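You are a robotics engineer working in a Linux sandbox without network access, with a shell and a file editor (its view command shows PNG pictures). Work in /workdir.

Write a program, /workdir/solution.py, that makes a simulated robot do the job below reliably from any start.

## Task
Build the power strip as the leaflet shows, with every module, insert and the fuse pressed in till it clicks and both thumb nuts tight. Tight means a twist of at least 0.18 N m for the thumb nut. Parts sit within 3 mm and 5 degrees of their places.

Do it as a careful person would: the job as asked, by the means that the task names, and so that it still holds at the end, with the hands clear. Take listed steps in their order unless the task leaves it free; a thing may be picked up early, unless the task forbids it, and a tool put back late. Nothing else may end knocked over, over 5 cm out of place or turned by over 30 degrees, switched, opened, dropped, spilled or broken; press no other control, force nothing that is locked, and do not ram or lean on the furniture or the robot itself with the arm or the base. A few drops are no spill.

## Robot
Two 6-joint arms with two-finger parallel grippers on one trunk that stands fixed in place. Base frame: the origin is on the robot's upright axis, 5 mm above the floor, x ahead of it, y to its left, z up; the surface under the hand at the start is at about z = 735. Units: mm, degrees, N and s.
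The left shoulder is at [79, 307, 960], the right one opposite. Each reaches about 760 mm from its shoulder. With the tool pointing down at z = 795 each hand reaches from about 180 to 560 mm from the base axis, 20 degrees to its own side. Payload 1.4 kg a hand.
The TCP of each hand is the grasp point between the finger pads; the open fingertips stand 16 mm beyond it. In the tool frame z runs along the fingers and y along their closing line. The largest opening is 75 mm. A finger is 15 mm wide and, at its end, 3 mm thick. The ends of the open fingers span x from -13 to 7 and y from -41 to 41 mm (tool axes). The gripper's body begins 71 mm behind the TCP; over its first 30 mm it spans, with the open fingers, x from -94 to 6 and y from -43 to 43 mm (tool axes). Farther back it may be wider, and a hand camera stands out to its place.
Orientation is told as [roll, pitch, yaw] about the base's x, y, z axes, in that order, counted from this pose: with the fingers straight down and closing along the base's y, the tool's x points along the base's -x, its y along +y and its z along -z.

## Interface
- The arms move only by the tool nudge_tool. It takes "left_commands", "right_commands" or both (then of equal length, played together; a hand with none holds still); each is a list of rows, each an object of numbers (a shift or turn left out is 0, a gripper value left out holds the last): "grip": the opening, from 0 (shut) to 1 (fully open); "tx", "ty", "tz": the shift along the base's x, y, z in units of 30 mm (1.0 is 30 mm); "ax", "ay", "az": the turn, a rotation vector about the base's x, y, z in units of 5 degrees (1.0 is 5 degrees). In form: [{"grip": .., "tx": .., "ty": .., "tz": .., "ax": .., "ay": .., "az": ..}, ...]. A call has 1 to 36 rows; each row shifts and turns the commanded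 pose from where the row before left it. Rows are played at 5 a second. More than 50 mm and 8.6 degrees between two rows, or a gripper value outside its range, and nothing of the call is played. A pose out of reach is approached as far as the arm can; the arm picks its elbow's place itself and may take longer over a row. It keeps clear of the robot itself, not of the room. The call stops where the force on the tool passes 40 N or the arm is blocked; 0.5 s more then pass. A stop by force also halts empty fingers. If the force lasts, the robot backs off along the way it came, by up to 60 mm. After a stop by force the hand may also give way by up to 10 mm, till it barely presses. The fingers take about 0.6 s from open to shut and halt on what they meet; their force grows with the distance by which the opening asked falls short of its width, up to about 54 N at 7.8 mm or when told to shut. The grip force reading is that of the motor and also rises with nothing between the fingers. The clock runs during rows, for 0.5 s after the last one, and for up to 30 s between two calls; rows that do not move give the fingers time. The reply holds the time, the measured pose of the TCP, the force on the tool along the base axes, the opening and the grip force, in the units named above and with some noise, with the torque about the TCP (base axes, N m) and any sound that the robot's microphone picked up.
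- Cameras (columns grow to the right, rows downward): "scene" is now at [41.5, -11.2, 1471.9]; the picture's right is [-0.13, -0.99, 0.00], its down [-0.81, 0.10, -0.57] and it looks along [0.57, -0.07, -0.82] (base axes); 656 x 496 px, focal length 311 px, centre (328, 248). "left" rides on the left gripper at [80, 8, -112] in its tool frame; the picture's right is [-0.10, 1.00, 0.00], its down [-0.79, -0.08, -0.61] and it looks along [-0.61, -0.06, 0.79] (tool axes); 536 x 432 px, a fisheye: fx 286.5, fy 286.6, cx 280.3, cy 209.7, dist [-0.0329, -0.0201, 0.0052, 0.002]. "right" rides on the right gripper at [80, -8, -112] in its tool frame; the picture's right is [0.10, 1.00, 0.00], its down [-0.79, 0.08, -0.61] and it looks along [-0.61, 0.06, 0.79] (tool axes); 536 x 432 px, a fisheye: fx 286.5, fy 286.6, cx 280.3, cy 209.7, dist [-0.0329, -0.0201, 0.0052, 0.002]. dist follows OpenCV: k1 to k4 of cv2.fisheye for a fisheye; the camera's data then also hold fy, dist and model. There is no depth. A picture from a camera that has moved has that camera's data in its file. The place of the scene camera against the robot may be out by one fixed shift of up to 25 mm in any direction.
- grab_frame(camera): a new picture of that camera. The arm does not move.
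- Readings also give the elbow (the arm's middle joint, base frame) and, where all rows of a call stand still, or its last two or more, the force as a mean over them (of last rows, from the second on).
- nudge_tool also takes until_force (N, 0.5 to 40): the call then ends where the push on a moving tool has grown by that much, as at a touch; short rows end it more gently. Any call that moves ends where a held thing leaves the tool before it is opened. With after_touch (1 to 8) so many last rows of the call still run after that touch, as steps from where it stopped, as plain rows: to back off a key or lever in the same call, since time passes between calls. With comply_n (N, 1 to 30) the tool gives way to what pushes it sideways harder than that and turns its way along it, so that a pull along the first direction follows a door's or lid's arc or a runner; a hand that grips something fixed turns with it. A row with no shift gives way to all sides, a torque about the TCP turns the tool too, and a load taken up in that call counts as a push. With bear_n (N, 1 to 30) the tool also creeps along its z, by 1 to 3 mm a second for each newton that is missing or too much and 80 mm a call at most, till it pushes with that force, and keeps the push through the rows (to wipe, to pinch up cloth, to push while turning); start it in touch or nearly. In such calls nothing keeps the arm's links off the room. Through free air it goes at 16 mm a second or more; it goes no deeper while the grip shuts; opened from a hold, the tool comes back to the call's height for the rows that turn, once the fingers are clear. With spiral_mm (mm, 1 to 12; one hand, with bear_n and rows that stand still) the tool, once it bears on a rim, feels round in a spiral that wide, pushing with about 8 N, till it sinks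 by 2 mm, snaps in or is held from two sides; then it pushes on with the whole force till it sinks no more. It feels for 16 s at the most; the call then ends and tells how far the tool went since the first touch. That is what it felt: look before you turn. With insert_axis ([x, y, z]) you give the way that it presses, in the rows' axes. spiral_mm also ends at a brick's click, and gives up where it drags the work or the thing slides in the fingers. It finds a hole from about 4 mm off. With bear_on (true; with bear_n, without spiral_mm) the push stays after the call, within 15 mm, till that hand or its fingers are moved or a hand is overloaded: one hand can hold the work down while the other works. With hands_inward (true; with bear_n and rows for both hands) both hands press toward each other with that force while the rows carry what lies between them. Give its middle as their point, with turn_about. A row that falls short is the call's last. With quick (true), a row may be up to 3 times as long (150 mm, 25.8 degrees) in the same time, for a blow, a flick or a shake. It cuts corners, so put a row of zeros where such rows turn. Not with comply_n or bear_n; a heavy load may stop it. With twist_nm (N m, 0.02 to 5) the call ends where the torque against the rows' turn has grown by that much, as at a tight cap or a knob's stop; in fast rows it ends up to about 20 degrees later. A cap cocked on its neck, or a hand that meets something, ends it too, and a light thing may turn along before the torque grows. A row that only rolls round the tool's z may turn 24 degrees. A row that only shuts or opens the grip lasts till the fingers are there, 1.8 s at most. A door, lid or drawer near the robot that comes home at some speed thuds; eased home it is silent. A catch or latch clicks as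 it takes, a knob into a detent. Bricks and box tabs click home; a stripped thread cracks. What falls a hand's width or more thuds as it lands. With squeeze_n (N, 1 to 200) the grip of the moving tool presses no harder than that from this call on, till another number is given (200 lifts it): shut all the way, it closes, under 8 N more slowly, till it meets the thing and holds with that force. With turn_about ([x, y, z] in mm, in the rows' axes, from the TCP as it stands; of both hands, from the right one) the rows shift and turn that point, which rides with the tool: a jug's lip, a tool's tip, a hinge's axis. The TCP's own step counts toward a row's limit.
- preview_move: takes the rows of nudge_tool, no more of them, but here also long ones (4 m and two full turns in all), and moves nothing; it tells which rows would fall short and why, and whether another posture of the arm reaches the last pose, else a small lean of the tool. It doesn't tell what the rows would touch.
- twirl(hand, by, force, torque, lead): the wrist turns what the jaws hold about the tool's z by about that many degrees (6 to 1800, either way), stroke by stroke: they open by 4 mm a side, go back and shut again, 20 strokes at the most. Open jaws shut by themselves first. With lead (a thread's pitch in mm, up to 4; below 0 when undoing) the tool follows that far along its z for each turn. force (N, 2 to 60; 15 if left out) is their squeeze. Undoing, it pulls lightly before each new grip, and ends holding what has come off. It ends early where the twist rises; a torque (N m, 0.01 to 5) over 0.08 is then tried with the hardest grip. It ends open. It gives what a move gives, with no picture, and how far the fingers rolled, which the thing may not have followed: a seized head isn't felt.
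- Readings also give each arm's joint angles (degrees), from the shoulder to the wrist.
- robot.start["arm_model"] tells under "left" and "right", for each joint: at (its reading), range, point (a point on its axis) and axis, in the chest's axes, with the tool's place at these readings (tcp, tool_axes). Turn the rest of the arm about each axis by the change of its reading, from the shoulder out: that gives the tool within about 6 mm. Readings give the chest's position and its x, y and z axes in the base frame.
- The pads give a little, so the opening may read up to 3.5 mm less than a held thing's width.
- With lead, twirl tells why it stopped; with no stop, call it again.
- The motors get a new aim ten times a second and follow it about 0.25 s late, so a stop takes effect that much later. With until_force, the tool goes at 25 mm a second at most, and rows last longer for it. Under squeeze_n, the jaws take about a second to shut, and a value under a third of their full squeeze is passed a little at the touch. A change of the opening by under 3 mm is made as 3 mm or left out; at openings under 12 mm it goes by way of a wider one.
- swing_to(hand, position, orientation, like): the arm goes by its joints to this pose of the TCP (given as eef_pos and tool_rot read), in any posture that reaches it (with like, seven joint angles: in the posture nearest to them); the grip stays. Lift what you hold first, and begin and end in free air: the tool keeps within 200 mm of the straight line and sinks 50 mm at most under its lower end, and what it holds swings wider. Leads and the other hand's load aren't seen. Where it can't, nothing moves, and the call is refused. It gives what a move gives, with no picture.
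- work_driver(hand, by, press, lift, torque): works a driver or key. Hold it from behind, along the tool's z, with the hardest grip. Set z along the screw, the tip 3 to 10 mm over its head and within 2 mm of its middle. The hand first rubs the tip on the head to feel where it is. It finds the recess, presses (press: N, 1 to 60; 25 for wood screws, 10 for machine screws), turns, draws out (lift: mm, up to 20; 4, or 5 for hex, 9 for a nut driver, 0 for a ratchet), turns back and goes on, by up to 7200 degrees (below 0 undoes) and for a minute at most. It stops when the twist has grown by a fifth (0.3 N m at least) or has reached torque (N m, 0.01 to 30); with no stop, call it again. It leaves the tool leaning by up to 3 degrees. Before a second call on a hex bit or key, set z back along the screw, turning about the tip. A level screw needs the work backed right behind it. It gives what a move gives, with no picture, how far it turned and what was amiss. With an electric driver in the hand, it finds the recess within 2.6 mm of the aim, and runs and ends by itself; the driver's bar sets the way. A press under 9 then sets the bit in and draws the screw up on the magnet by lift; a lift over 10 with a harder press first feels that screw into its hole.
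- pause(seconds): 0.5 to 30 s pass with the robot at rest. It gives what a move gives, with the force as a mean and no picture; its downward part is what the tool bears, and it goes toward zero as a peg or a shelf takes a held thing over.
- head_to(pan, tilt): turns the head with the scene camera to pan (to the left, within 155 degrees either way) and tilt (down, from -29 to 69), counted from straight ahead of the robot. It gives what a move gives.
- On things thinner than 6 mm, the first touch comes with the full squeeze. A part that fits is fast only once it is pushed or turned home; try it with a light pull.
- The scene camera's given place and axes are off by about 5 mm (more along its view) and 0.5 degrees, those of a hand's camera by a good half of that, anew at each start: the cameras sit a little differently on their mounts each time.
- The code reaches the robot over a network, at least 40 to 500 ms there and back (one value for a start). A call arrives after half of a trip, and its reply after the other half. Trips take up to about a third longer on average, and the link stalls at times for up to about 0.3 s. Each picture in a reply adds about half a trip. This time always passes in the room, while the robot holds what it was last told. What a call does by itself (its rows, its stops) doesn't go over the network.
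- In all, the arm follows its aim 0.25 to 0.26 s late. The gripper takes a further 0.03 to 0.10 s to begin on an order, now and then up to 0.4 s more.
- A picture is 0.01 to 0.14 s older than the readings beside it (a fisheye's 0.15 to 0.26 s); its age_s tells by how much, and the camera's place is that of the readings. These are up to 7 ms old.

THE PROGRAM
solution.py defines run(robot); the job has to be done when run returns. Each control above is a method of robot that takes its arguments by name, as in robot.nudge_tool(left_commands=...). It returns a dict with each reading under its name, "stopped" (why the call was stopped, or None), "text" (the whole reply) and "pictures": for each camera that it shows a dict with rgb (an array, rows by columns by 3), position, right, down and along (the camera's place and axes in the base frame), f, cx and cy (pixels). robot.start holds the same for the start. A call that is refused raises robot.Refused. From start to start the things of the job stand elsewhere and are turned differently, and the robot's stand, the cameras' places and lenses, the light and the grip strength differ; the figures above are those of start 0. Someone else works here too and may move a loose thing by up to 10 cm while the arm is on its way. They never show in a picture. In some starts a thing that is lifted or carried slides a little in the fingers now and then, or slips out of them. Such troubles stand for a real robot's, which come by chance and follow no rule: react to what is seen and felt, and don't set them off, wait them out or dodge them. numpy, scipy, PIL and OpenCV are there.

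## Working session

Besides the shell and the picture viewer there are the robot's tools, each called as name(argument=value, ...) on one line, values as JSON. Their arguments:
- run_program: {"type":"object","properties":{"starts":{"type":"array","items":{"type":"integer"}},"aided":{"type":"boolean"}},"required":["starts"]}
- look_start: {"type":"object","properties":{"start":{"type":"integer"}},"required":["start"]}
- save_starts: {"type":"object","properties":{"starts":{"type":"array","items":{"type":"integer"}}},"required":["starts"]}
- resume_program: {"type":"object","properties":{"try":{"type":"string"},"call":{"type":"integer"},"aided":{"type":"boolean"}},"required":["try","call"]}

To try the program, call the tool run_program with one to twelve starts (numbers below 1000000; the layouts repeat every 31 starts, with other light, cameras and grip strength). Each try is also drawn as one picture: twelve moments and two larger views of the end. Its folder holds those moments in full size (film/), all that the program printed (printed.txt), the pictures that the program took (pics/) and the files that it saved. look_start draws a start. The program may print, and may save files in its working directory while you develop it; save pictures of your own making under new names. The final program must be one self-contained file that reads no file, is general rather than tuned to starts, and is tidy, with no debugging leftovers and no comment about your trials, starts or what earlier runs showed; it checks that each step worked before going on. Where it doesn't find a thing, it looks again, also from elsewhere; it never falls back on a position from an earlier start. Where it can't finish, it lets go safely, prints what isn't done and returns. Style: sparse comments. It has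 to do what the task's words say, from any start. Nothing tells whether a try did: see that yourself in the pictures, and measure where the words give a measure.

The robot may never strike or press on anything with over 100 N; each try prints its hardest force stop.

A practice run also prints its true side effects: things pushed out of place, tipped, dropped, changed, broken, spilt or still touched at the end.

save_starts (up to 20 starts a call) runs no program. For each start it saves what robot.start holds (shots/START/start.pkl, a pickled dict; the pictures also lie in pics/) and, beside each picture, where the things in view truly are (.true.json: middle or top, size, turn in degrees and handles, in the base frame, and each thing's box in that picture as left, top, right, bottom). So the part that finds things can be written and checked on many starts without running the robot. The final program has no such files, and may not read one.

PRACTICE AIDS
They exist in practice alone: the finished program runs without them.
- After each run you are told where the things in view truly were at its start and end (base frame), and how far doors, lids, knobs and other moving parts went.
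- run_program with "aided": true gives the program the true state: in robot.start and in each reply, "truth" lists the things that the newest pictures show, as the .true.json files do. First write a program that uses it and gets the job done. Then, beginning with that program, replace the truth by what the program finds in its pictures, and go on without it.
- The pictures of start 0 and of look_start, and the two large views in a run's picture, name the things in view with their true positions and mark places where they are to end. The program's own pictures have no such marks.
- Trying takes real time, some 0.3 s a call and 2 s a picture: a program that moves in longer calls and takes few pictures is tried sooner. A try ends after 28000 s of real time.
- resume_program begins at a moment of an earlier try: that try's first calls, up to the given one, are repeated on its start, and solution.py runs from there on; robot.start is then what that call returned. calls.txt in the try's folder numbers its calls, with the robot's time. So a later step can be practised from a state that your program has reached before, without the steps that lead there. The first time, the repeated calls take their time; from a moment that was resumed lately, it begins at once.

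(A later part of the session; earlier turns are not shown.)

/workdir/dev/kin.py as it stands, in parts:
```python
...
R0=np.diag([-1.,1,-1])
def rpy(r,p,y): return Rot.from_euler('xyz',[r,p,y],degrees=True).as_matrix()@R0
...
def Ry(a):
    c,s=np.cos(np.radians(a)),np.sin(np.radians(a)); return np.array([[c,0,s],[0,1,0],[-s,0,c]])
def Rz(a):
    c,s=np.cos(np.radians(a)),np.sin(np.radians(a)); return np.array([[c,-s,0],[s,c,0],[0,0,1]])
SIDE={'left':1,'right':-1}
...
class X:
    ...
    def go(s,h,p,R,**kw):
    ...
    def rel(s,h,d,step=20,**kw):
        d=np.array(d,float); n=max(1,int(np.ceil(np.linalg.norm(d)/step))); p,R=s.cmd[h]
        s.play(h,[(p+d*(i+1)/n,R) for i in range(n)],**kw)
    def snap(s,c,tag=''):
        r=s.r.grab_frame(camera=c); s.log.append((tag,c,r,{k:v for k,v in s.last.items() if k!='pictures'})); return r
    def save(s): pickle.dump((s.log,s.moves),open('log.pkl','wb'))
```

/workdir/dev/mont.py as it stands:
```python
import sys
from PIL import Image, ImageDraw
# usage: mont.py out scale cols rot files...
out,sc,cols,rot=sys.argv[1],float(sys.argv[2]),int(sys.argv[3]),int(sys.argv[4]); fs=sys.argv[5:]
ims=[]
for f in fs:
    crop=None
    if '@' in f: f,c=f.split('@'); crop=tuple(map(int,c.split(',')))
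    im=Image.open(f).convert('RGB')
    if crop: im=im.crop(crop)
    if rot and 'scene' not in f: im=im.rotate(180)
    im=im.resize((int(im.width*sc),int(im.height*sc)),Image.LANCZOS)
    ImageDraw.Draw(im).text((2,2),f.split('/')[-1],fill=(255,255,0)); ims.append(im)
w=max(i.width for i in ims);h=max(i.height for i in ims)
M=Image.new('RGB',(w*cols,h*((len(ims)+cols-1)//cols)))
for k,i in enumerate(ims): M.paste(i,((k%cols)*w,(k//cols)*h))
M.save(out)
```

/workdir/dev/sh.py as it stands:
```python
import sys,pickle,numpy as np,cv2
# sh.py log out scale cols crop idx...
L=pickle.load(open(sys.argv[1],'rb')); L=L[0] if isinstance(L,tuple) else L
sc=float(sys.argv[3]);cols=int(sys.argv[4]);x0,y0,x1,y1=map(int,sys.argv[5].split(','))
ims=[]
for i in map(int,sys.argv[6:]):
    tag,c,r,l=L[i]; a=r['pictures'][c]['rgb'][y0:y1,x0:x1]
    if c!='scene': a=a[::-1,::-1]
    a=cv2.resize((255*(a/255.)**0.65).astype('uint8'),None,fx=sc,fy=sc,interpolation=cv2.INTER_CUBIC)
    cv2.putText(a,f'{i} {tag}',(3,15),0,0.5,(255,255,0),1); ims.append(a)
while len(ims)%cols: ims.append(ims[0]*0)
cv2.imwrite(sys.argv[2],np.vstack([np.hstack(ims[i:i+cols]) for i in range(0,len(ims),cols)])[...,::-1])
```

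View /tmp/a.png

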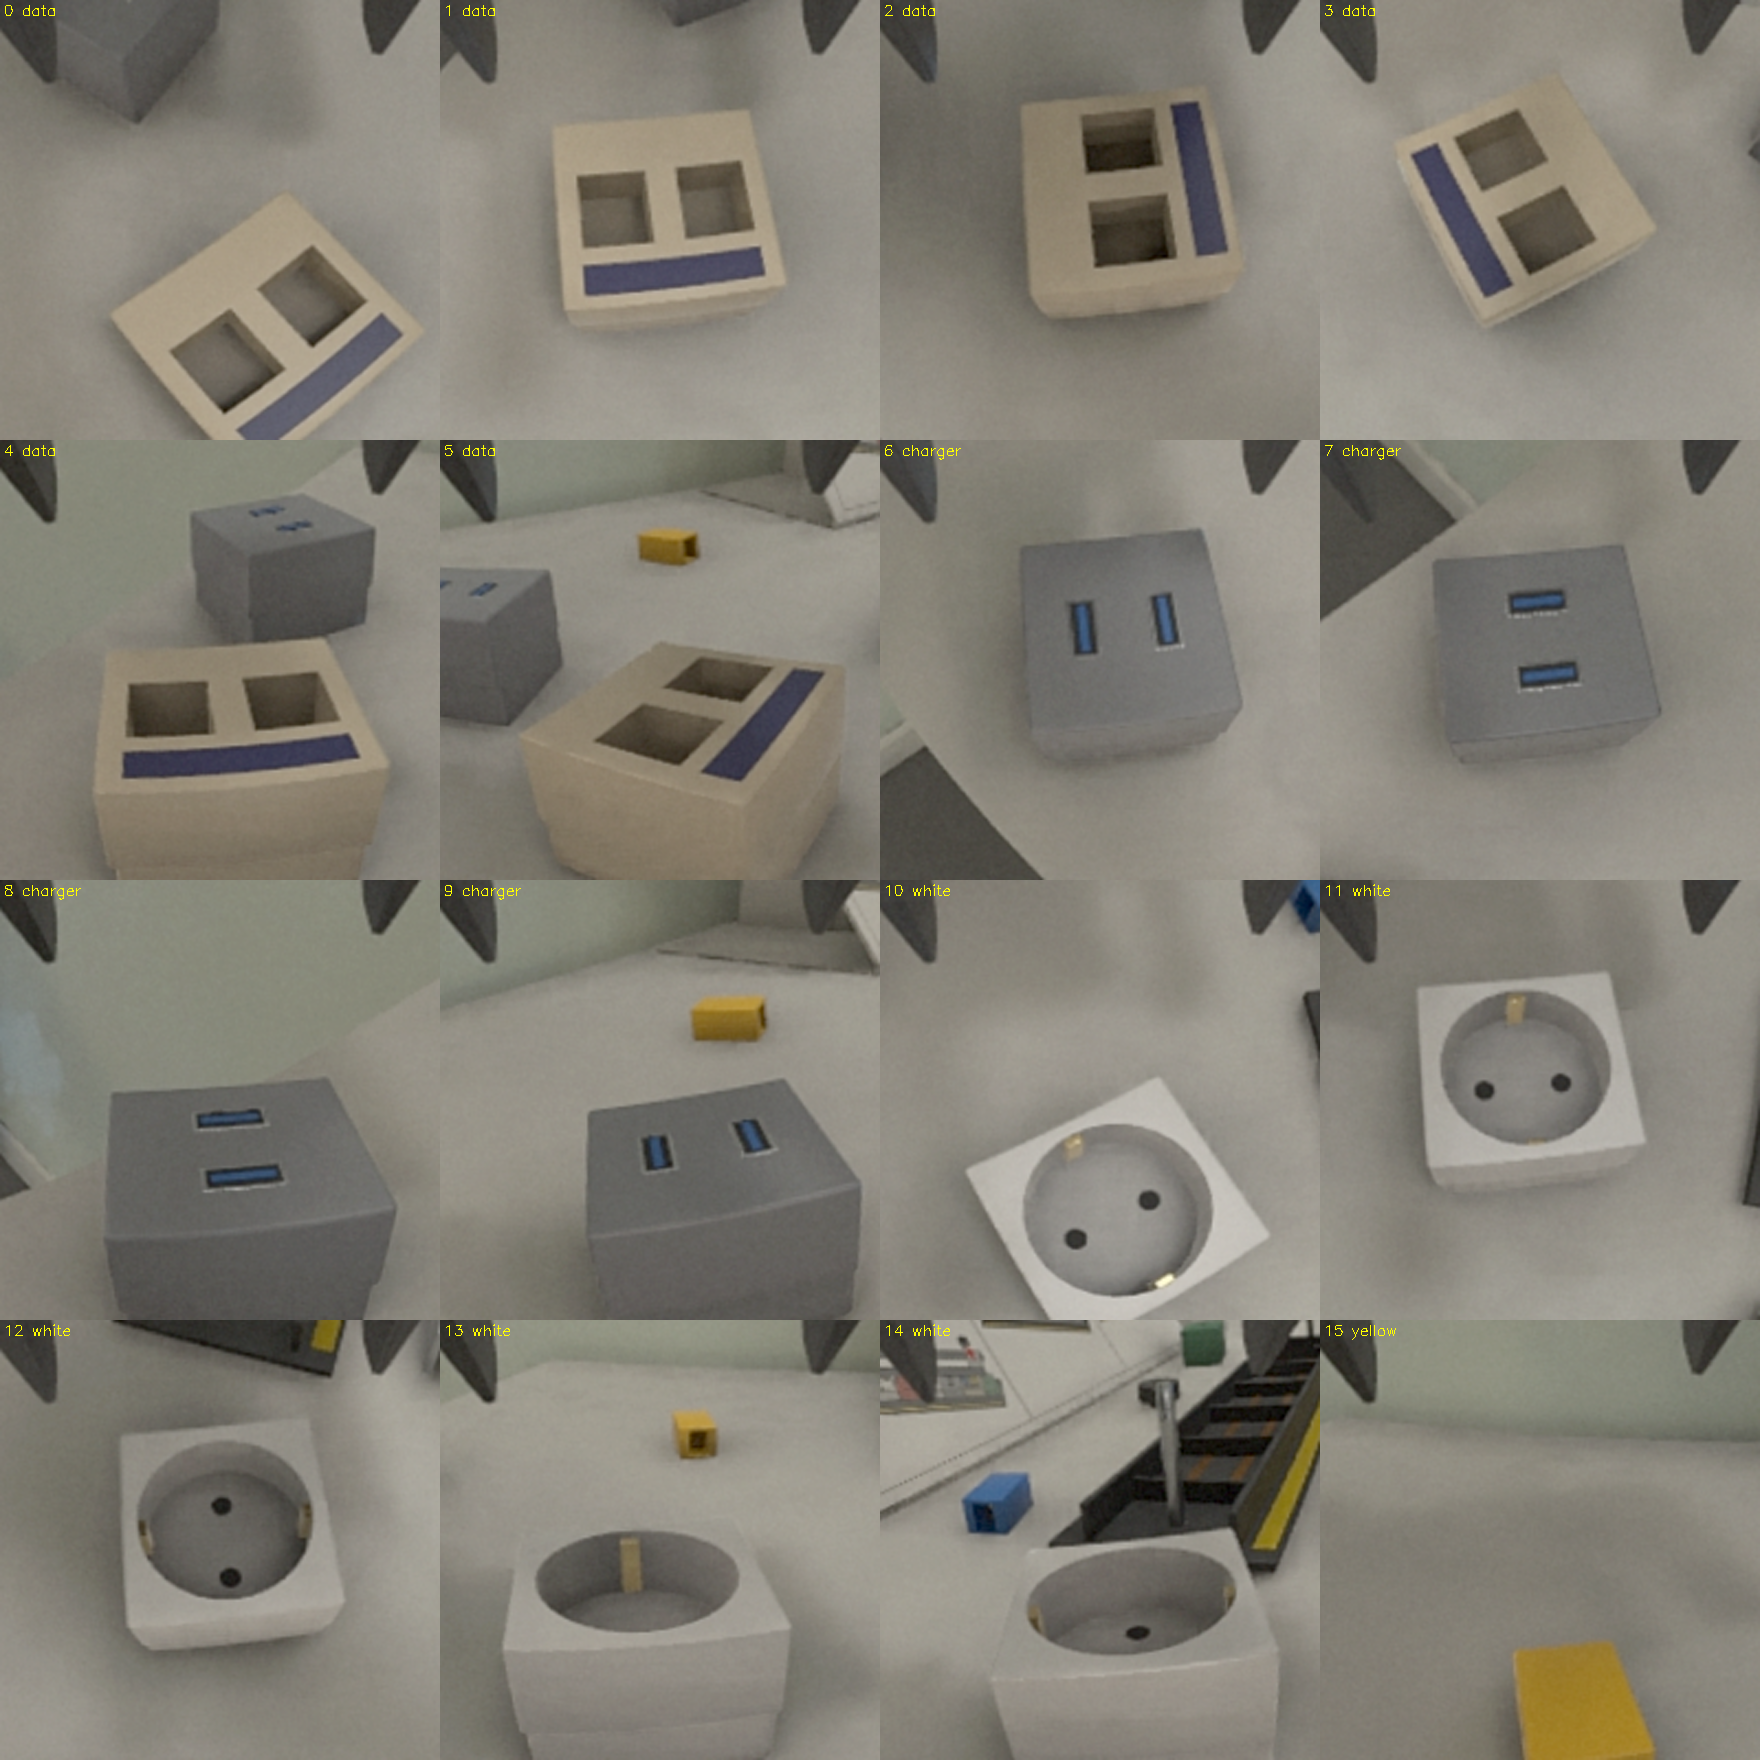

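```bash
cd /workdir; python3 dev/sh.py runs/005_start2/log.pkl /tmp/a.png 1.5 4 130,0,430,260 16 18 19 21 22 24 26 27 29 31 32 35; python3 dev/sh.py runs/005_start2/log.pkl /tmp/b.png 4 2 190,40,350,280 29 30
```

```text
(no output)
```

View /tmp/a.png

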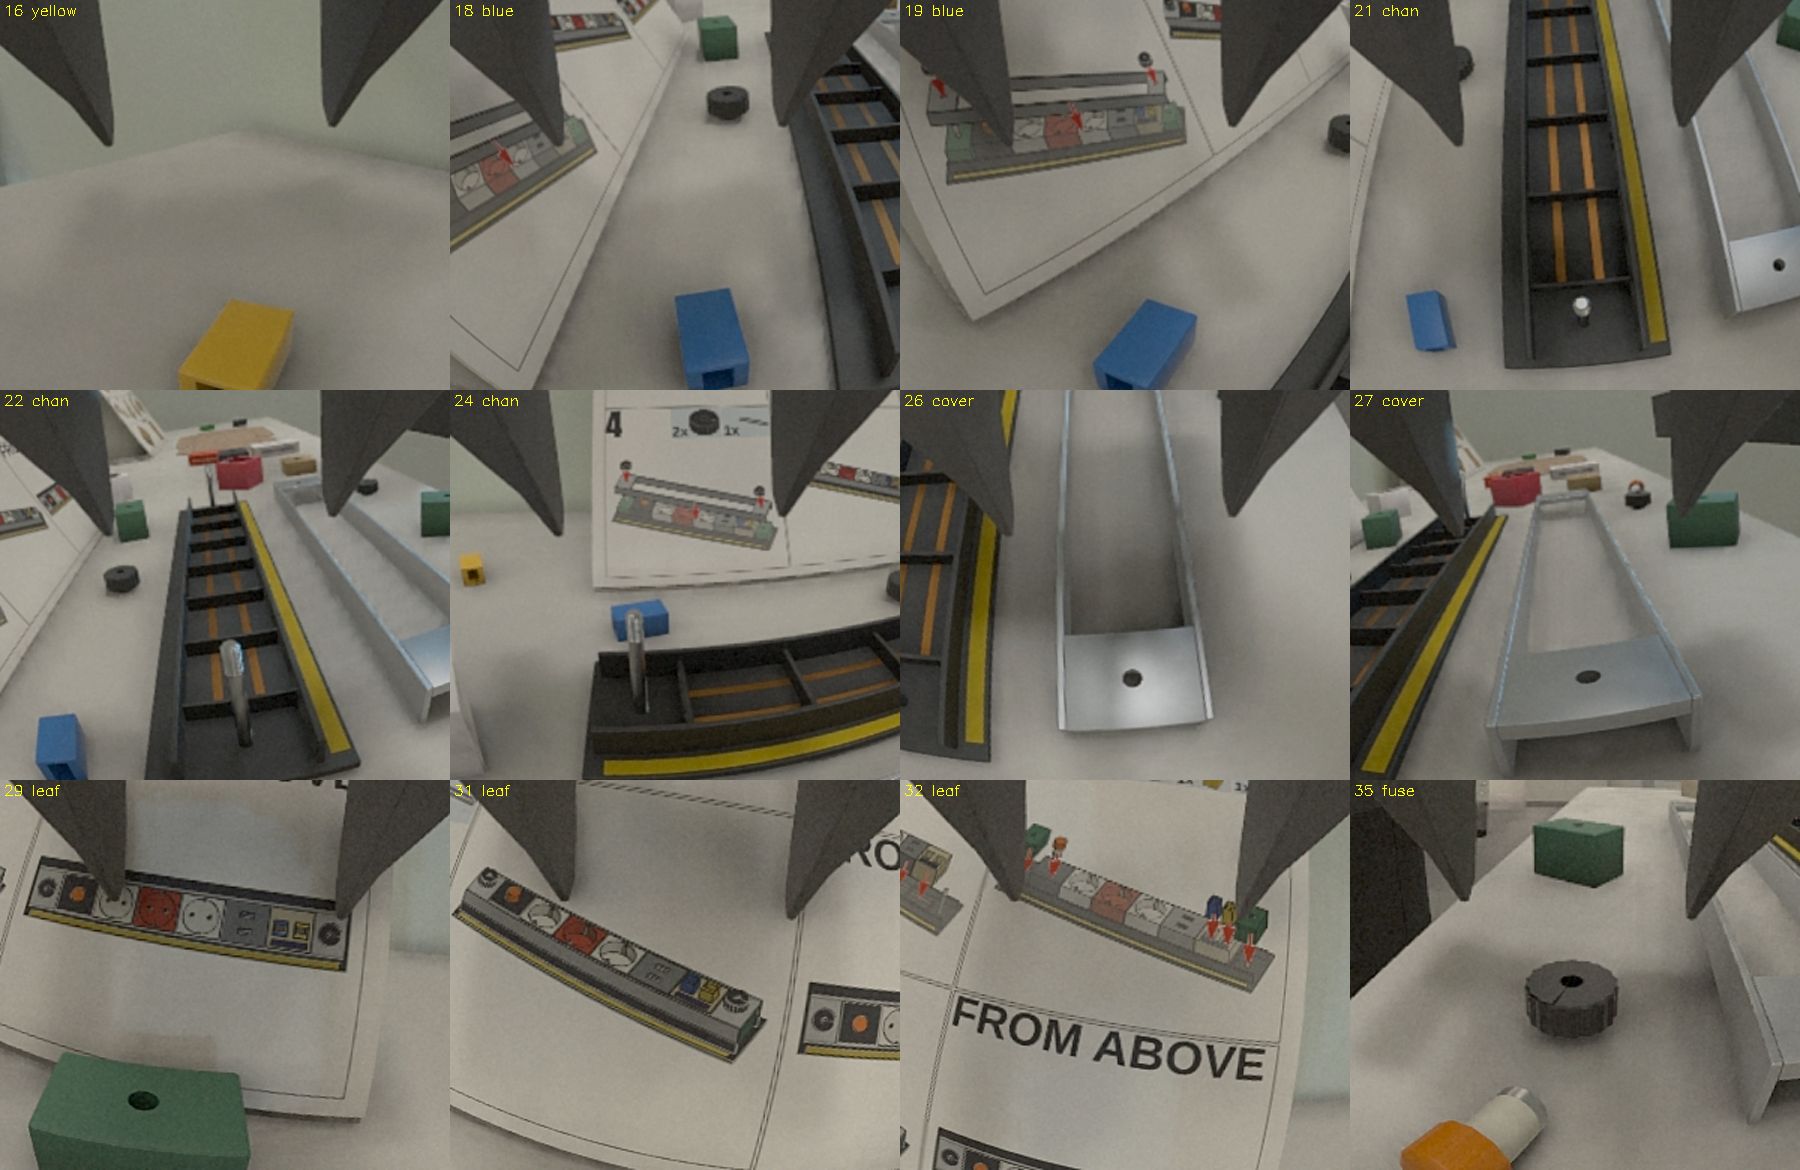

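View /tmp/b.png

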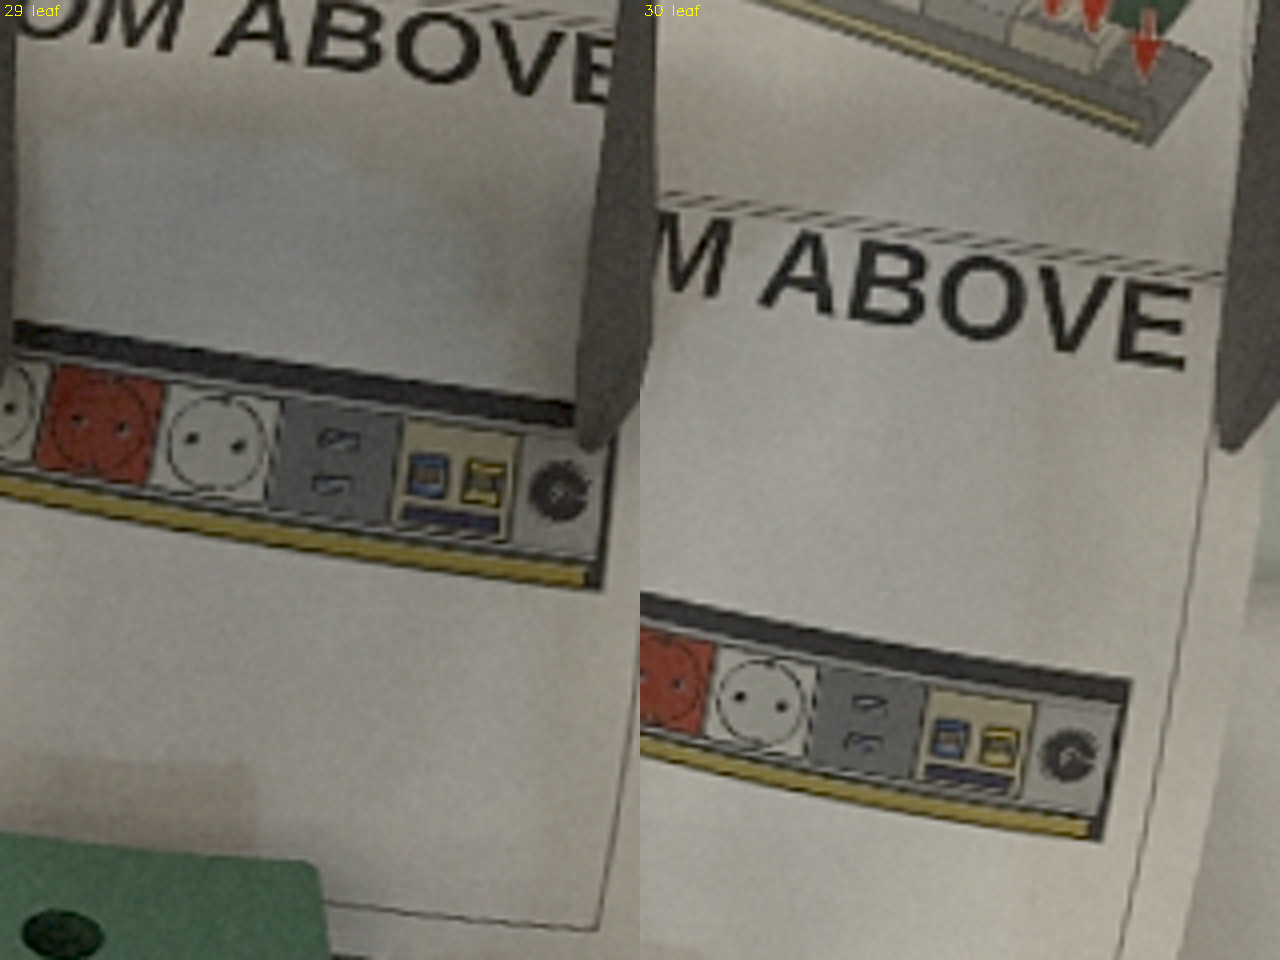

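```bash
cd /workdir
cp dev/kin.py solution.py; cat >> solution.py <<'EOF'
def run(robot):
    x=X(robot); x.verbose=False
    x.go('right',[450,-520,860],rpy(0,0,-20))
    x.go('left',[480,250,880],rpy(0,-20,0))
    for h in SIDE:
        for g in (1,.8,.6,.4,.2,0):
            x.rel(h,[0,0,0],grip=g,still=4); x.snap(h,'gap')
    x.go('left',[350,60,900],rpy(0,0,0),grip=.6)
    for p,R in [([350,-60,900],Rz(90)@Ry(-50)@R0),([400,-40,900],Rz(110)@Ry(-50)@R0),([400,-120,980],Rz(90)@Ry(-50)@R0)]:
        x.go('right',p,R,grip=1); x.snap('right','other')
    x.go('left',[350,60,900],rpy(0,0,70),grip=.6)
    for p,R in [([350,-90,880],Rz(80)@Ry(-50)@R0),([330,-140,980],Rz(70)@Ry(-50)@R0)]:
        x.go('right',p,R,grip=1); x.snap('right','other')
    x.go('left',[250,480,980],rpy(0,0,40))
    h='right'
    x.verbose=True
    x.go(h,[440,-290,800],rpy(0,0,60),grip=0)
    x.rel(h,[0,0,-40]); x.snap(h,'press')
    for i in range(9):
        x.rel(h,[0,0,-10],step=5,still=3); x.snap(h,'press'); print(x.last['right_mean force'],x.last['right_ft_torque'])
        if x.last['stopped'] or np.linalg.norm(x.last['right_mean force'])>27: break
    x.rel(h,[0,0,830-x.cmd[h][0][2]],step=10)
    x.go(h,[430,-200,830],rpy(0,0,88),grip=1)
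    x.rel(h,[0,0,-74],step=10); x.snap(h,'pull')
    x.rel(h,[0,0,0],grip=0,still=6); x.snap(h,'pull'); print(x.last['text'])
    for i in range(3):
        x.rel(h,[0,-10,0],step=5); x.snap(h,'pull')
    x.rel(h,[0,0,0],grip=1,still=6)
    x.rel(h,[0,0,80],step=10)
    x.save()
EOF
```

```text
(no output)
```

run_program(starts=[2], aided=true)

```text
start 2: the program ran to its end; ended at 94 s after 72 calls; force stops 0; side effects: none; picture: runs/006_start2/film.png
truly, at the start (base frame, mm): module channel middle [435.0, -65.0, 763.0], turned -92.0 degrees; end block middle [237.0, -70.0, 750.0], turned -121.0 degrees; end block middle [520.0, -215.0, 750.0], turned 8.0 degrees; strip cover middle [334.0, -71.0, 745.0], turned -92.0 degrees; fuse module middle [379.0, -460.0, 753.0], turned 89.0 degrees; mains module middle [416.0, 206.0, 753.0], turned 113.0 degrees; mains module middle [381.0, -365.0, 753.0], turned -127.0 degrees; mains module middle [574.0, -387.0, 753.0], turned -44.0 degrees; charger module middle [498.0, 366.0, 753.0], turned 141.0 degrees; data module middle [389.0, 335.0, 753.0], turned -58.0 degrees; data insert middle [520.0, 107.0, 741.0], turned -79.0 degrees; data insert middle [601.0, 238.0, 741.0], turned 22.0 degrees; fuse carrier middle [239.0, -279.0, 742.0], turned 123.0 degrees; thumb nut middle [513.0, -74.0, 741.0], turned 145.0 degrees; thumb nut middle [250.0, -221.0, 741.0], turned -104.0 degrees; fuse block middle [287.0, -398.0, 744.0], turned -93.0 degrees
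truly, at the end (base frame, mm): module channel middle [436.0, -65.0, 763.0], turned -92.0 degrees; end block middle [237.0, -70.0, 750.0], turned -121.0 degrees; end block middle [520.0, -215.0, 750.0], turned 8.0 degrees; strip cover middle [334.0, -71.0, 745.0], turned -92.0 degrees; fuse module middle [379.0, -460.0, 753.0], turned 89.0 degrees; mains module middle [416.0, 206.0, 753.0], turned 113.0 degrees; mains module middle [381.0, -365.0, 753.0], turned -127.0 degrees; mains module middle [574.0, -387.0, 753.0], turned -44.0 degrees; charger module middle [498.0, 366.0, 753.0], turned 141.0 degrees; data module middle [389.0, 335.0, 753.0], turned -58.0 degrees; data insert middle [520.0, 107.0, 741.0], turned -79.0 degrees; data insert middle [601.0, 238.0, 741.0], turned 22.0 degrees; fuse carrier middle [239.0, -279.0, 742.0], turned 123.0 degrees; thumb nut middle [513.0, -74.0, 741.0], turned 145.0 degrees; thumb nut middle [250.0, -221.0, 741.0], turned -104.0 degrees; fuse block middle [287.0, -398.0, 744.0], turned -93.0 degrees
.] err [ 3.5  3.7 26.7] dq [ 0.34 -3.66 -0.74  3.73 -0.23  0.65] [-3.6, 0.3, 12.1] 0.0 
[-3.44, 1.32, 12.65] [0.06, -0.01, 0.02]
r [ 440. -290.  710.] err [ 3.4  3.6 35.5] dq [ 0.32 -4.75 -1.14  5.57 -0.26  0.62] [-4.1, 2.3, 17.6] 0.0 
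[-3.81, 2.16, 17.79] [0.15, 0.07, 0.06]
r [ 440. -290.  700.] err [ 3.7  3.7 44.1] dq [ 0.44 -5.67 -1.74  7.55  0.02  0.74] [-4.2, 3.4, 21.8] 0.0 
[-3.95, 2.79, 21.73] [0.16, 0.05, 0.05]
r [ 440. -290.  690.] err [ 3.7  3.7 52.8] dq [ 0.61 -6.69 -2.12  9.4   0.43  0.91] [-4.4, 3.2, 26.5] 0.0 
[-4.29, 3.73, 26.25] [0.19, 0.06, 0.0]
r [ 440. -290.  680.] err [ 3.6  4.1 61.5] dq [ 0.81 -7.69 -2.53 11.33  0.78  1.12] [-3.9, 3.4, 29.4] 0.0 
[-3.98, 3.54, 29.7] [0.2, 0.1, 0.03]
r [ 440. -290.  830.] err [-3.  -1.  -7.4] dq [ 0.1   1.18  0.09 -0.05  0.46  0.11] [0.1, 0.0, -0.7] 0.0 
r [ 430. -200.  830.] err [-0.1 -3.4 -3.9] dq [-0.47  0.96 -0.54  0.38  0.08  0.64] [2.4, 0.8, -0.4] 74.8 
r [ 430. -200.  756.] err [ 4.1 -0.9  6.9] dq [-0.34 -0.7  -0.69  0.76  0.06  0.36] [-0.8, 0.1, 0.9] 74.8 
r [ 430. -200.  756.] err [-1.7 -1.4  5. ] dq [-0.21 -0.65 -0.19  1.21 -0.16  0.69] [0.4, 0.0, 1.4] 56.4 
t: 84.3
left_eef_pos: [248.8, 479.9, 975.1]
left_tool_rot: [0.2, 0.7, 40.2]
left_force: [0.6, -0.6, -0.5]
left_mean force: [0.44, 0.05, -0.61]
left_ft_torque: [0.08, 0.0, 0.04]
left_finger_gap: 44.5
left_grip_force: 0.1
left_joint angles: [-43.0, 7.7, 0.0, 97.5, 75.4, 90.2, -2.8]
left_elbow: [100.8, 338.0, 1222.0]
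right_eef_pos: [428.3, -201.4, 761.0]
right_tool_rot: [0.4, 0.0, 87.1]
right_force: [0.4, 0.0, 1.4]
right_mean force: [-0.04, 0.24, 2.55]
right_ft_torque: [0.02, -0.05, -0.23]
right_finger_gap: 56.4
right_grip_force: 54.6
right_joint angles: [21.0, 42.5, 0.0, 98.8, 39.1, 89.9, -66.2]
right_elbow: [244.9, -229.2, 1155.0]
right joints allow a turn about the tool's z of: [190.0, -50.0]
chest position: [0.1, 0.1, 960.0]
chest axes: [[1.0, 0.0, 0.0], [0.0, 1.0, 0.0], [0.0, 0.0, 1.0]]
head pan, tilt: [-5.3, 63.6]
r [ 430. -210.  756.] err [-0.9  5.5  4.9] dq [ 0.67 -0.24 -0.98  1.36 -0.17  1.87] [1.2, 3.4, 4.9] 56.4 
r [ 430. -220.  756.] err [-0.7 13.9  5.4] dq [ 1.46 -0.32 -1.19  1.08 -1.01  2.76] [-0.2, 4.2, 4.5] 56.4 
r [ 430. -230.  756.] err [-0.6 22.3  5.4] dq [ 2.04 -0.6  -1.    0.38 -2.42  3.47] [-1.5, 7.5, 5.8] 56.4 
r [ 430. -230.  756.] err [5.1 5.6 6.2] dq [ 0.3  -0.52 -1.02  0.48 -0.57  0.81] [0.8, 1.4, 0.8] 75.1 
r [ 430. -230.  836.] err [-4.2  1.8 -7.9] dq [ 0.22  1.    0.36 -0.26 -0.49  0.41] [-0.6, -0.5, -0.7] 75.1
```

```bash
cd /workdir; python3 dev/sh.py runs/006_start2/log.pkl /tmp/a.png 1.1 3 0,0,536,400 0 3 5 12 13 14 15 16 26
cp dev/kin.py solution.py; cat >> solution.py <<'EOF'
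def run(robot):
    x=X(robot)
    h='right'
    def tr():
        r=x.snap(h,'pull'); print([(t['centre'],t['yaw'],t['tilt']) for t in r['truth'] if t['name']=='module channel'])
    x.go(h,[430,-200,830],rpy(0,0,88),grip=1)
    x.rel(h,[0,0,-74],step=10)
    x.rel(h,[0,0,0],grip=0,still=6)
    for i in range(3):
        x.rel(h,[0,0,10],step=5); tr()
    for i in range(4):
        x.rel(h,[0,-15,0],step=5); tr()
    x.rel(h,[0,0,-30],step=5); tr()
    x.rel(h,[0,0,0],grip=1,still=6)
    x.rel(h,[0,0,80],step=10)
    x.save()
EOF
```

```text
(no output)
```

run_program(starts=[2], aided=true)

```text
start 2: the program ran to its end; ended at 28 s after 21 calls; force stops 0; side effects: none; picture: runs/007_start2/film.png
truly, at the start (base frame, mm): module channel middle [435.0, -65.0, 763.0], turned -92.0 degrees; end block middle [237.0, -70.0, 750.0], turned -121.0 degrees; end block middle [520.0, -215.0, 750.0], turned 8.0 degrees; strip cover middle [334.0, -71.0, 745.0], turned -92.0 degrees; fuse module middle [379.0, -460.0, 753.0], turned 89.0 degrees; mains module middle [416.0, 206.0, 753.0], turned 113.0 degrees; mains module middle [381.0, -365.0, 753.0], turned -127.0 degrees; mains module middle [574.0, -387.0, 753.0], turned -44.0 degrees; charger module middle [498.0, 366.0, 753.0], turned 141.0 degrees; data module middle [389.0, 335.0, 753.0], turned -58.0 degrees; data insert middle [520.0, 107.0, 741.0], turned -79.0 degrees; data insert middle [601.0, 238.0, 741.0], turned 22.0 degrees; fuse carrier middle [239.0, -279.0, 742.0], turned 123.0 degrees; thumb nut middle [513.0, -74.0, 741.0], turned 145.0 degrees; thumb nut middle [250.0, -221.0, 741.0], turned -104.0 degrees; fuse block middle [287.0, -398.0, 744.0], turned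 -93.0 degrees
truly, at the end (base frame, mm): module channel middle [434.0, -101.0, 763.0], turned -89.0 degrees; end block middle [237.0, -70.0, 750.0], turned -121.0 degrees; end block middle [520.0, -215.0, 750.0], turned 8.0 degrees; strip cover middle [334.0, -71.0, 745.0], turned -92.0 degrees; fuse module middle [379.0, -460.0, 753.0], turned 89.0 degrees; mains module middle [416.0, 206.0, 753.0], turned 113.0 degrees; mains module middle [381.0, -365.0, 753.0], turned -127.0 degrees; mains module middle [574.0, -387.0, 753.0], turned -44.0 degrees; charger module middle [498.0, 366.0, 753.0], turned 141.0 degrees; data module middle [389.0, 335.0, 753.0], turned -58.0 degrees; data insert middle [520.0, 107.0, 741.0], turned -79.0 degrees; data insert middle [601.0, 238.0, 741.0], turned 22.0 degrees; fuse carrier middle [239.0, -279.0, 742.0], turned 123.0 degrees; thumb nut middle [513.0, -74.0, 741.0], turned 145.0 degrees; thumb nut middle [250.0, -221.0, 741.0], turned -104.0 degrees; fuse block middle [287.0, -398.0, 744.0], turned -93.0 degrees
r [ 430. -200.  830.] err [ 1.2 -1.1  5.1] dq [-0.35 -0.6  -0.36  0.52 -0.25  0.45] [0.2, -0.8, 0.0] 75.1 
r [ 430. -200.  756.] err [2.9 0.5 5.5] dq [-0.2  -0.57 -0.58  0.62 -0.21  0.5 ] [0.0, -0.4, 1.0] 75.1 
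r [ 430. -200.  756.] err [-1.4 -0.4  5.2] dq [-0.2  -0.7  -0.23  1.17 -0.44  0.6 ] [0.8, 1.4, 2.4] 56.4 
r [ 430. -200.  766.] err [-1.8 -0.6 -3.6] dq [-0.2   0.56 -0.07 -0.02 -0.42  0.6 ] [0.3, 1.5, 0.7] 56.4 
[([436.0, -65.0, 763.0], -92.0, 0)]
r [ 430. -200.  776.] err [ -2.   -1.1 -12.6] dq [-0.24  1.76  0.25 -1.41 -0.37  0.66] [1.3, 1.6, -3.9] 56.4 
[([436.0, -65.0, 763.0], -92.0, 0)]
r [ 430. -200.  786.] err [ -1.6  -1.  -20.6] dq [-0.26  2.67  0.77 -2.98 -0.42  0.53] [1.7, -0.6, -6.4] 56.4 
[([436.0, -65.0, 764.0], -92.0, 0)]
r [ 430. -215.  786.] err [  2.2   9.8 -16.5] dq [ 0.63  2.3   0.09 -3.28 -1.36  1.34] [3.2, 2.5, -6.6] 56.1 
[([438.0, -66.0, 766.0], -91.0, 1)]
r [ 430. -230.  786.] err [  4.1  13.3 -16.3] dq [ 0.75  2.44 -0.32 -3.22 -2.16  0.78] [3.5, 3.6, -7.0] 56.1 
[([437.0, -76.0, 766.0], -90.0, 1)]
r [ 430. -245.  786.] err [  4.9  15.7 -16.1] dq [ 0.87  2.36 -0.3  -3.34 -2.75  0.41] [1.6, 3.8, -5.7] 56.1 
[([436.0, -87.0, 766.0], -90.0, 1)]
r [ 430. -260.  786.] err [  4.5  16.9 -15.4] dq [ 0.93  2.13 -0.1  -3.3  -3.18  0.28] [2.3, 3.3, -6.3] 55.8 
[([435.0, -100.0, 767.0], -89.0, 2)]
r [ 430. -260.  756.] err [ 4.7 16.6  7.5] dq [ 0.91 -1.38 -0.33 -0.15 -3.13  0.09] [-1.6, 2.1, 1.3] 55.8 
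[([435.0, -100.0, 764.0], -89.0, 1)]
r [ 430. -260.  756.] err [4.3 5.6 5.6] dq [ 0.27 -0.85 -0.33  0.   -0.93  0.09] [-0.7, 0.9, 1.0] 74.8 
r [ 430. -260.  836.] err [-4.2  2.2 -8.3] dq [ 0.1   1.07  0.32 -0.16 -0.84 -0.02] [-0.7, 0.3, -0.9] 74.8
```

View /tmp/a.png

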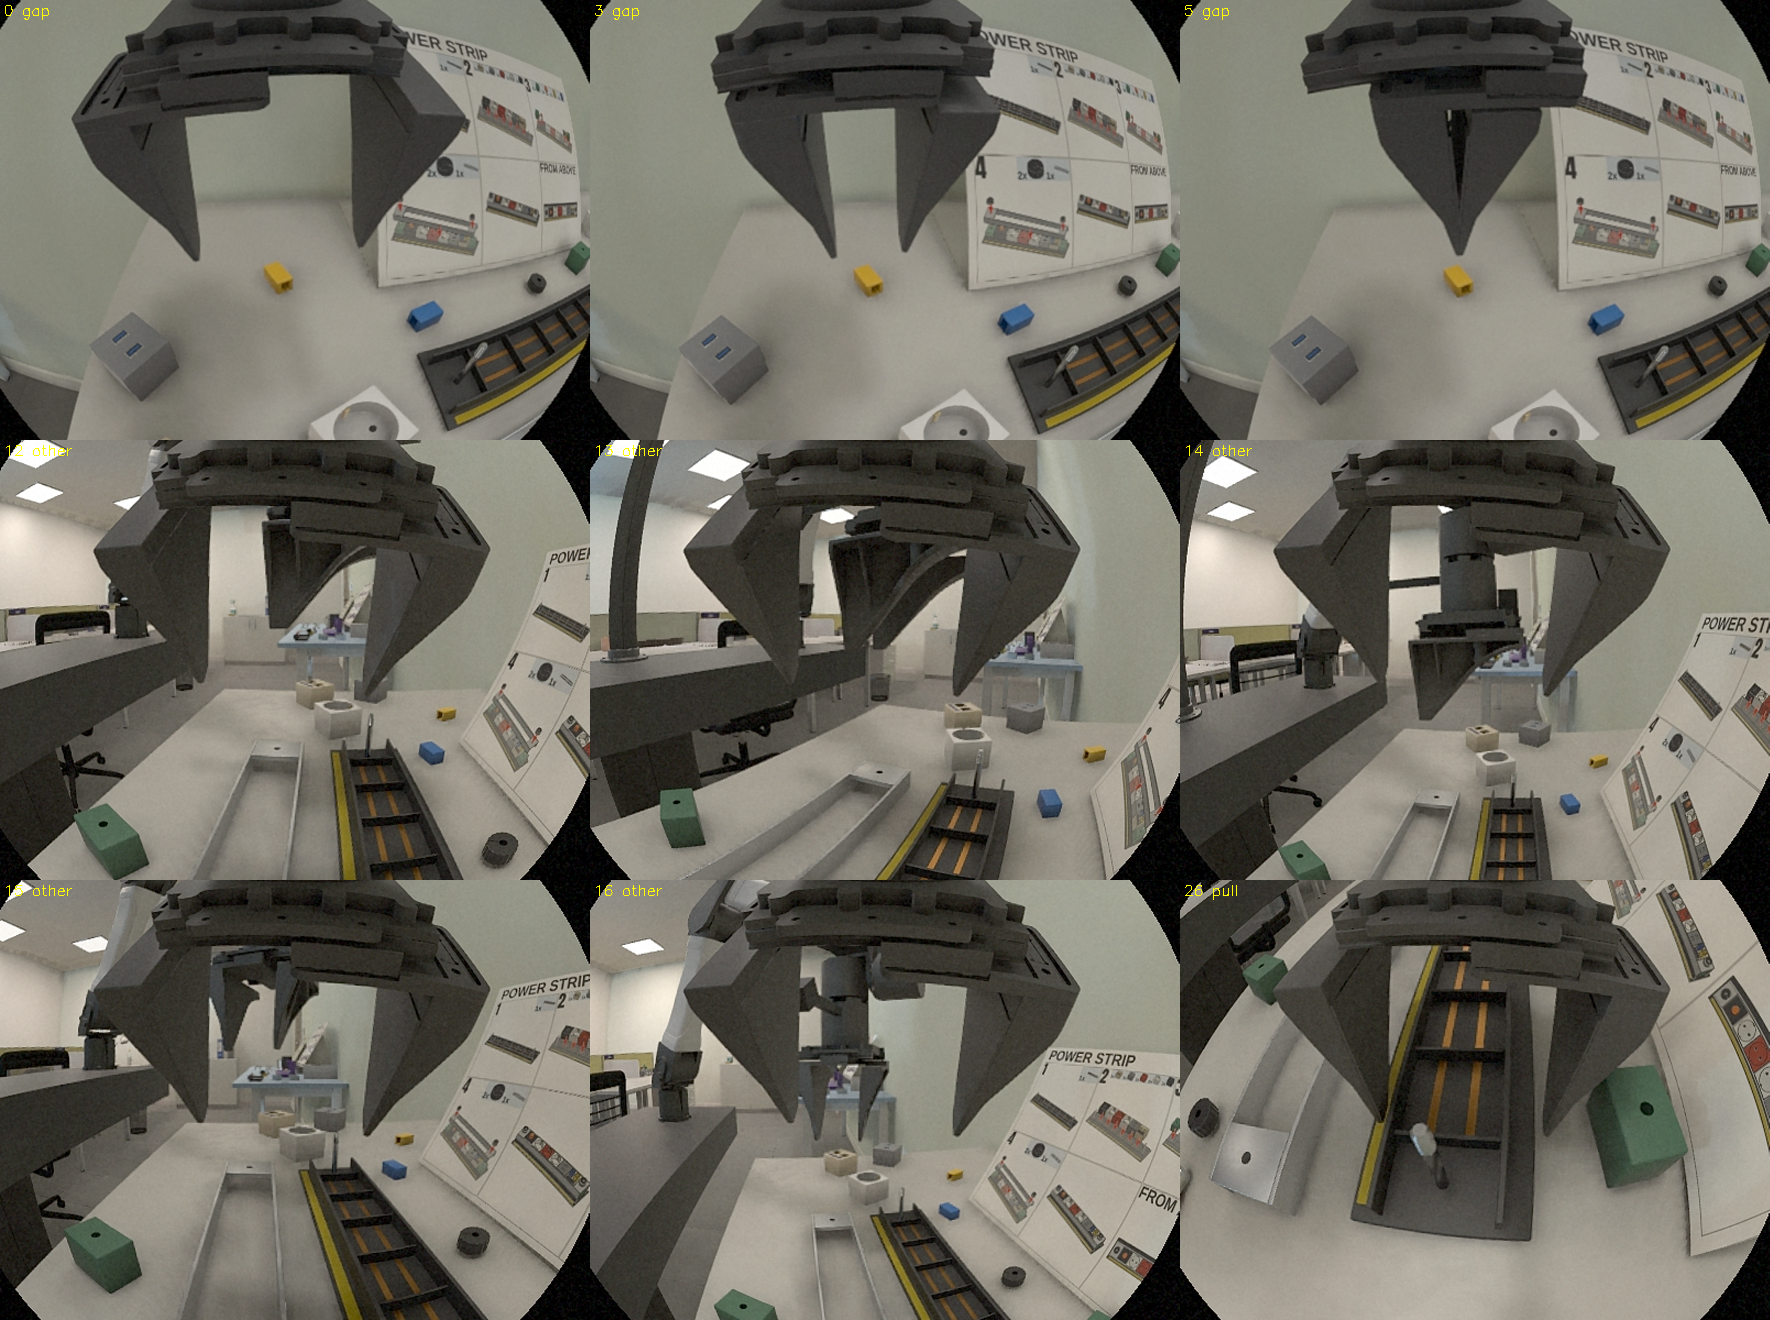

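```bash
cd /workdir
cat > dev/truth.py <<'EOF'
import json
def truth(s):
  d={}
  for c in ('scene','left','right'):
    try: t=json.load(open(f'/workdir/shots/{s}/pics/000_{c}.true.json'))
    except: continue
    for x in t['things']: d[(x['name'],tuple(x['centre']))]=x
  return [d[k] for k in sorted(d)]
EOF
cat > /tmp/t.py <<'EOF'
import sys; sys.path.insert(0,'/workdir/dev')
from truth import *; import numpy as np, cv2
img=np.full((3*420,7*280+0,3),255,np.uint8)
img=np.full((6*230,4*470,3),255,np.uint8)
for s in range(21):
  T=truth(s)
  if not T: continue
  c=[t for t in T if t['name']=='module channel'][0]; a=np.radians(c['yaw']); u=np.array([np.cos(a),np.sin(a)]); sc=c['size'][0]/368
  D=lambda p:min(np.hypot(p[0]-60,p[1]-300),np.hypot(p[0]-60,p[1]+300))
  cv=[t for t in T if t['name']=='strip cover'][0]
  print(s,len(T),c['centre'][:2],c['yaw'],round(sc,2),[int(D(c['centre'][:2]+u*k*sc)) for k in(-160,-118,-71,-24,24,71,118,160)],'cov',cv['centre'][:2],cv['yaw'],[(t['name'][:7],int(D(t['centre']))) for t in T if D(t['centre'])>580 or D(t['centre'])<200],[(t['name'],t['tilt']) for t in T if (t['tilt']>3)!=(t['name'] in('data insert','fuse carrier'))])
  ox,oy=(s%4)*470,(s//4)*230
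  P=lambda p:(int(ox+235-p[1]/3),int(oy+270-p[0]/3))
  for t in T:
    a=np.radians(t['yaw']);R=np.array([[np.cos(a),-np.sin(a)],[np.sin(a),np.cos(a)]]); z=t['size']; 
    if t['tilt']>45: z=[z[2],z[1]]
    col={'data insert':(255,0,0),'fuse carrier':(0,128,255),'end block':(0,160,0),'thumb nut':(0,0,0),'fuse block':(100,200,200),'data module':(200,0,200)}.get(t['name'],(90,90,90))
    cv2.polylines(img,[np.array([P(t['centre'][:2]+R@[i*z[0]/2,j*z[1]/2]) for i,j in((1,1),(1,-1),(-1,-1),(-1,1))])],True,col,1,cv2.LINE_AA)
  for y in(300,-300): cv2.ellipse(img,P((60,y)),(176,176),0,230,310,(0,0,255),1)
  cv2.putText(img,str(s),(ox+5,oy+20),0,.6,(0,0,0)); cv2.rectangle(img,(ox,oy),(ox+470,oy+230),(200,200,200))
cv2.imwrite('/tmp/a.png',img)
EOF
python3 /tmp/t.py
```

```text
0 16 [518.0, -61.0] 81.0 1.02 [439, 455, 477, 502, 531, 551, 534, 523] cov [396.0, -25.0] 76.0 [('end blo', 665)] []
1 16 [499.0, 116.0] -73.0 0.96 [396, 413, 435, 461, 490, 522, 554, 553] cov [360.0, 174.0] 97.0 [('data in', 593), ('thumb n', 179)] []
2 16 [435.0, -65.0] -92.0 1.08 [426, 447, 475, 457, 428, 404, 385, 374] cov [334.0, -71.0] -92.0 [('fuse ca', 180)] []
4 16 [575.0, 131.0] -73.0 0.93 [472, 487, 506, 529, 555, 582, 612, 628] cov [451.0, 100.0] -82.0 [('data in', 587), ('fuse mo', 735), ('mains m', 600)] []
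5 16 [470.0, 6.0] -106.0 0.94 [475, 478, 486, 497, 493, 460, 428, 402] cov [363.0, 28.0] -108.0 [] []
6 16 [455.0, 3.0] -95.0 0.95 [433, 445, 462, 482, 482, 455, 430, 411] cov [313.0, -63.0] -90.0 [('data mo', 641)] []
7 16 [489.0, -141.0] -108.0 0.93 [561, 532, 500, 471, 444, 419, 399, 383] cov [328.0, -194.0] 77.0 [('data in', 599), ('data in', 661), ('mains m', 158), ('thumb n', 155)] []
8 16 [478.0, -58.0] -97.0 1.02 [479, 494, 513, 498, 468, 443, 421, 406] cov [344.0, -76.0] -96.0 [('data mo', 589), ('mains m', 580)] []
9 16 [463.0, 35.0] -86.0 0.93 [409, 425, 445, 469, 496, 488, 468, 453] cov [324.0, -68.0] -91.0 [('data in', 150), ('end blo', 586)] [('fuse block', 90)]
10 16 [513.0, 12.0] -107.0 0.93 [517, 518, 523, 531, 532, 500, 469, 443] cov [395.0, -7.0] -109.0 [('data in', 693), ('end blo', 615)] []
11 16 [523.0, 68.0] -92.0 1.03 [473, 480, 491, 508, 528, 546, 520, 500] cov [420.0, 76.0] -99.0 [('fuse ca', 607), ('mains m', 609)] []
12 16 [468.0, -87.0] -104.0 1.05 [501, 512, 512, 477, 443, 414, 389, 370] cov [245.0, -166.0] -108.0 [('mains m', 643)] []
13 16 [483.0, 43.0] -89.0 0.98 [431, 443, 461, 482, 507, 504, 481, 464] cov [396.0, 39.0] 88.0 [] [('fuse block', 90)]
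14 16 [473.0, -47.0] -90.0 0.99 [454, 473, 497, 497, 472, 451, 435, 423] cov [302.0, -32.0] -94.0 [('end blo', 176), ('fuse mo', 168)] []
15 16 [481.0, 46.0] -96.0 1.01 [447, 454, 465, 481, 502, 496, 467, 444] cov [364.0, -10.0] -97.0 [] []
16 16 [520.0, -46.0] -104.0 1.08 [532, 538, 550, 543, 508, 476, 448, 427] cov [410.0, -8.0] -104.0 [('charger', 703), ('data in', 611), ('end blo', 681), ('fuse mo', 587)] [('fuse block', 180)]
17 16 [527.0, 267.0] -74.0 1.05 [439, 441, 448, 460, 477, 498, 523, 548] cov [421.0, 278.0] 104.0 [('fuse mo', 734), ('mains m', 680)] []
18 16 [482.0, 112.0] -98.0 0.96 [444, 444, 447, 456, 468, 485, 504, 477] cov [344.0, 152.0] -101.0 [('mains m', 583)] []
19 16 [501.0, 73.0] -84.0 1.02 [428, 441, 460, 483, 509, 539, 519, 504] cov [386.0, 138.0] 92.0 [('thumb n', 589)] []
20 16 [495.0, -53.0] 82.0 0.95 [424, 440, 462, 486, 514, 528, 511, 498] cov [395.0, 18.0] -102.0 [('end blo', 624), ('fuse ca', 192), ('mains m', 621)] [('fuse block', 90)]
```

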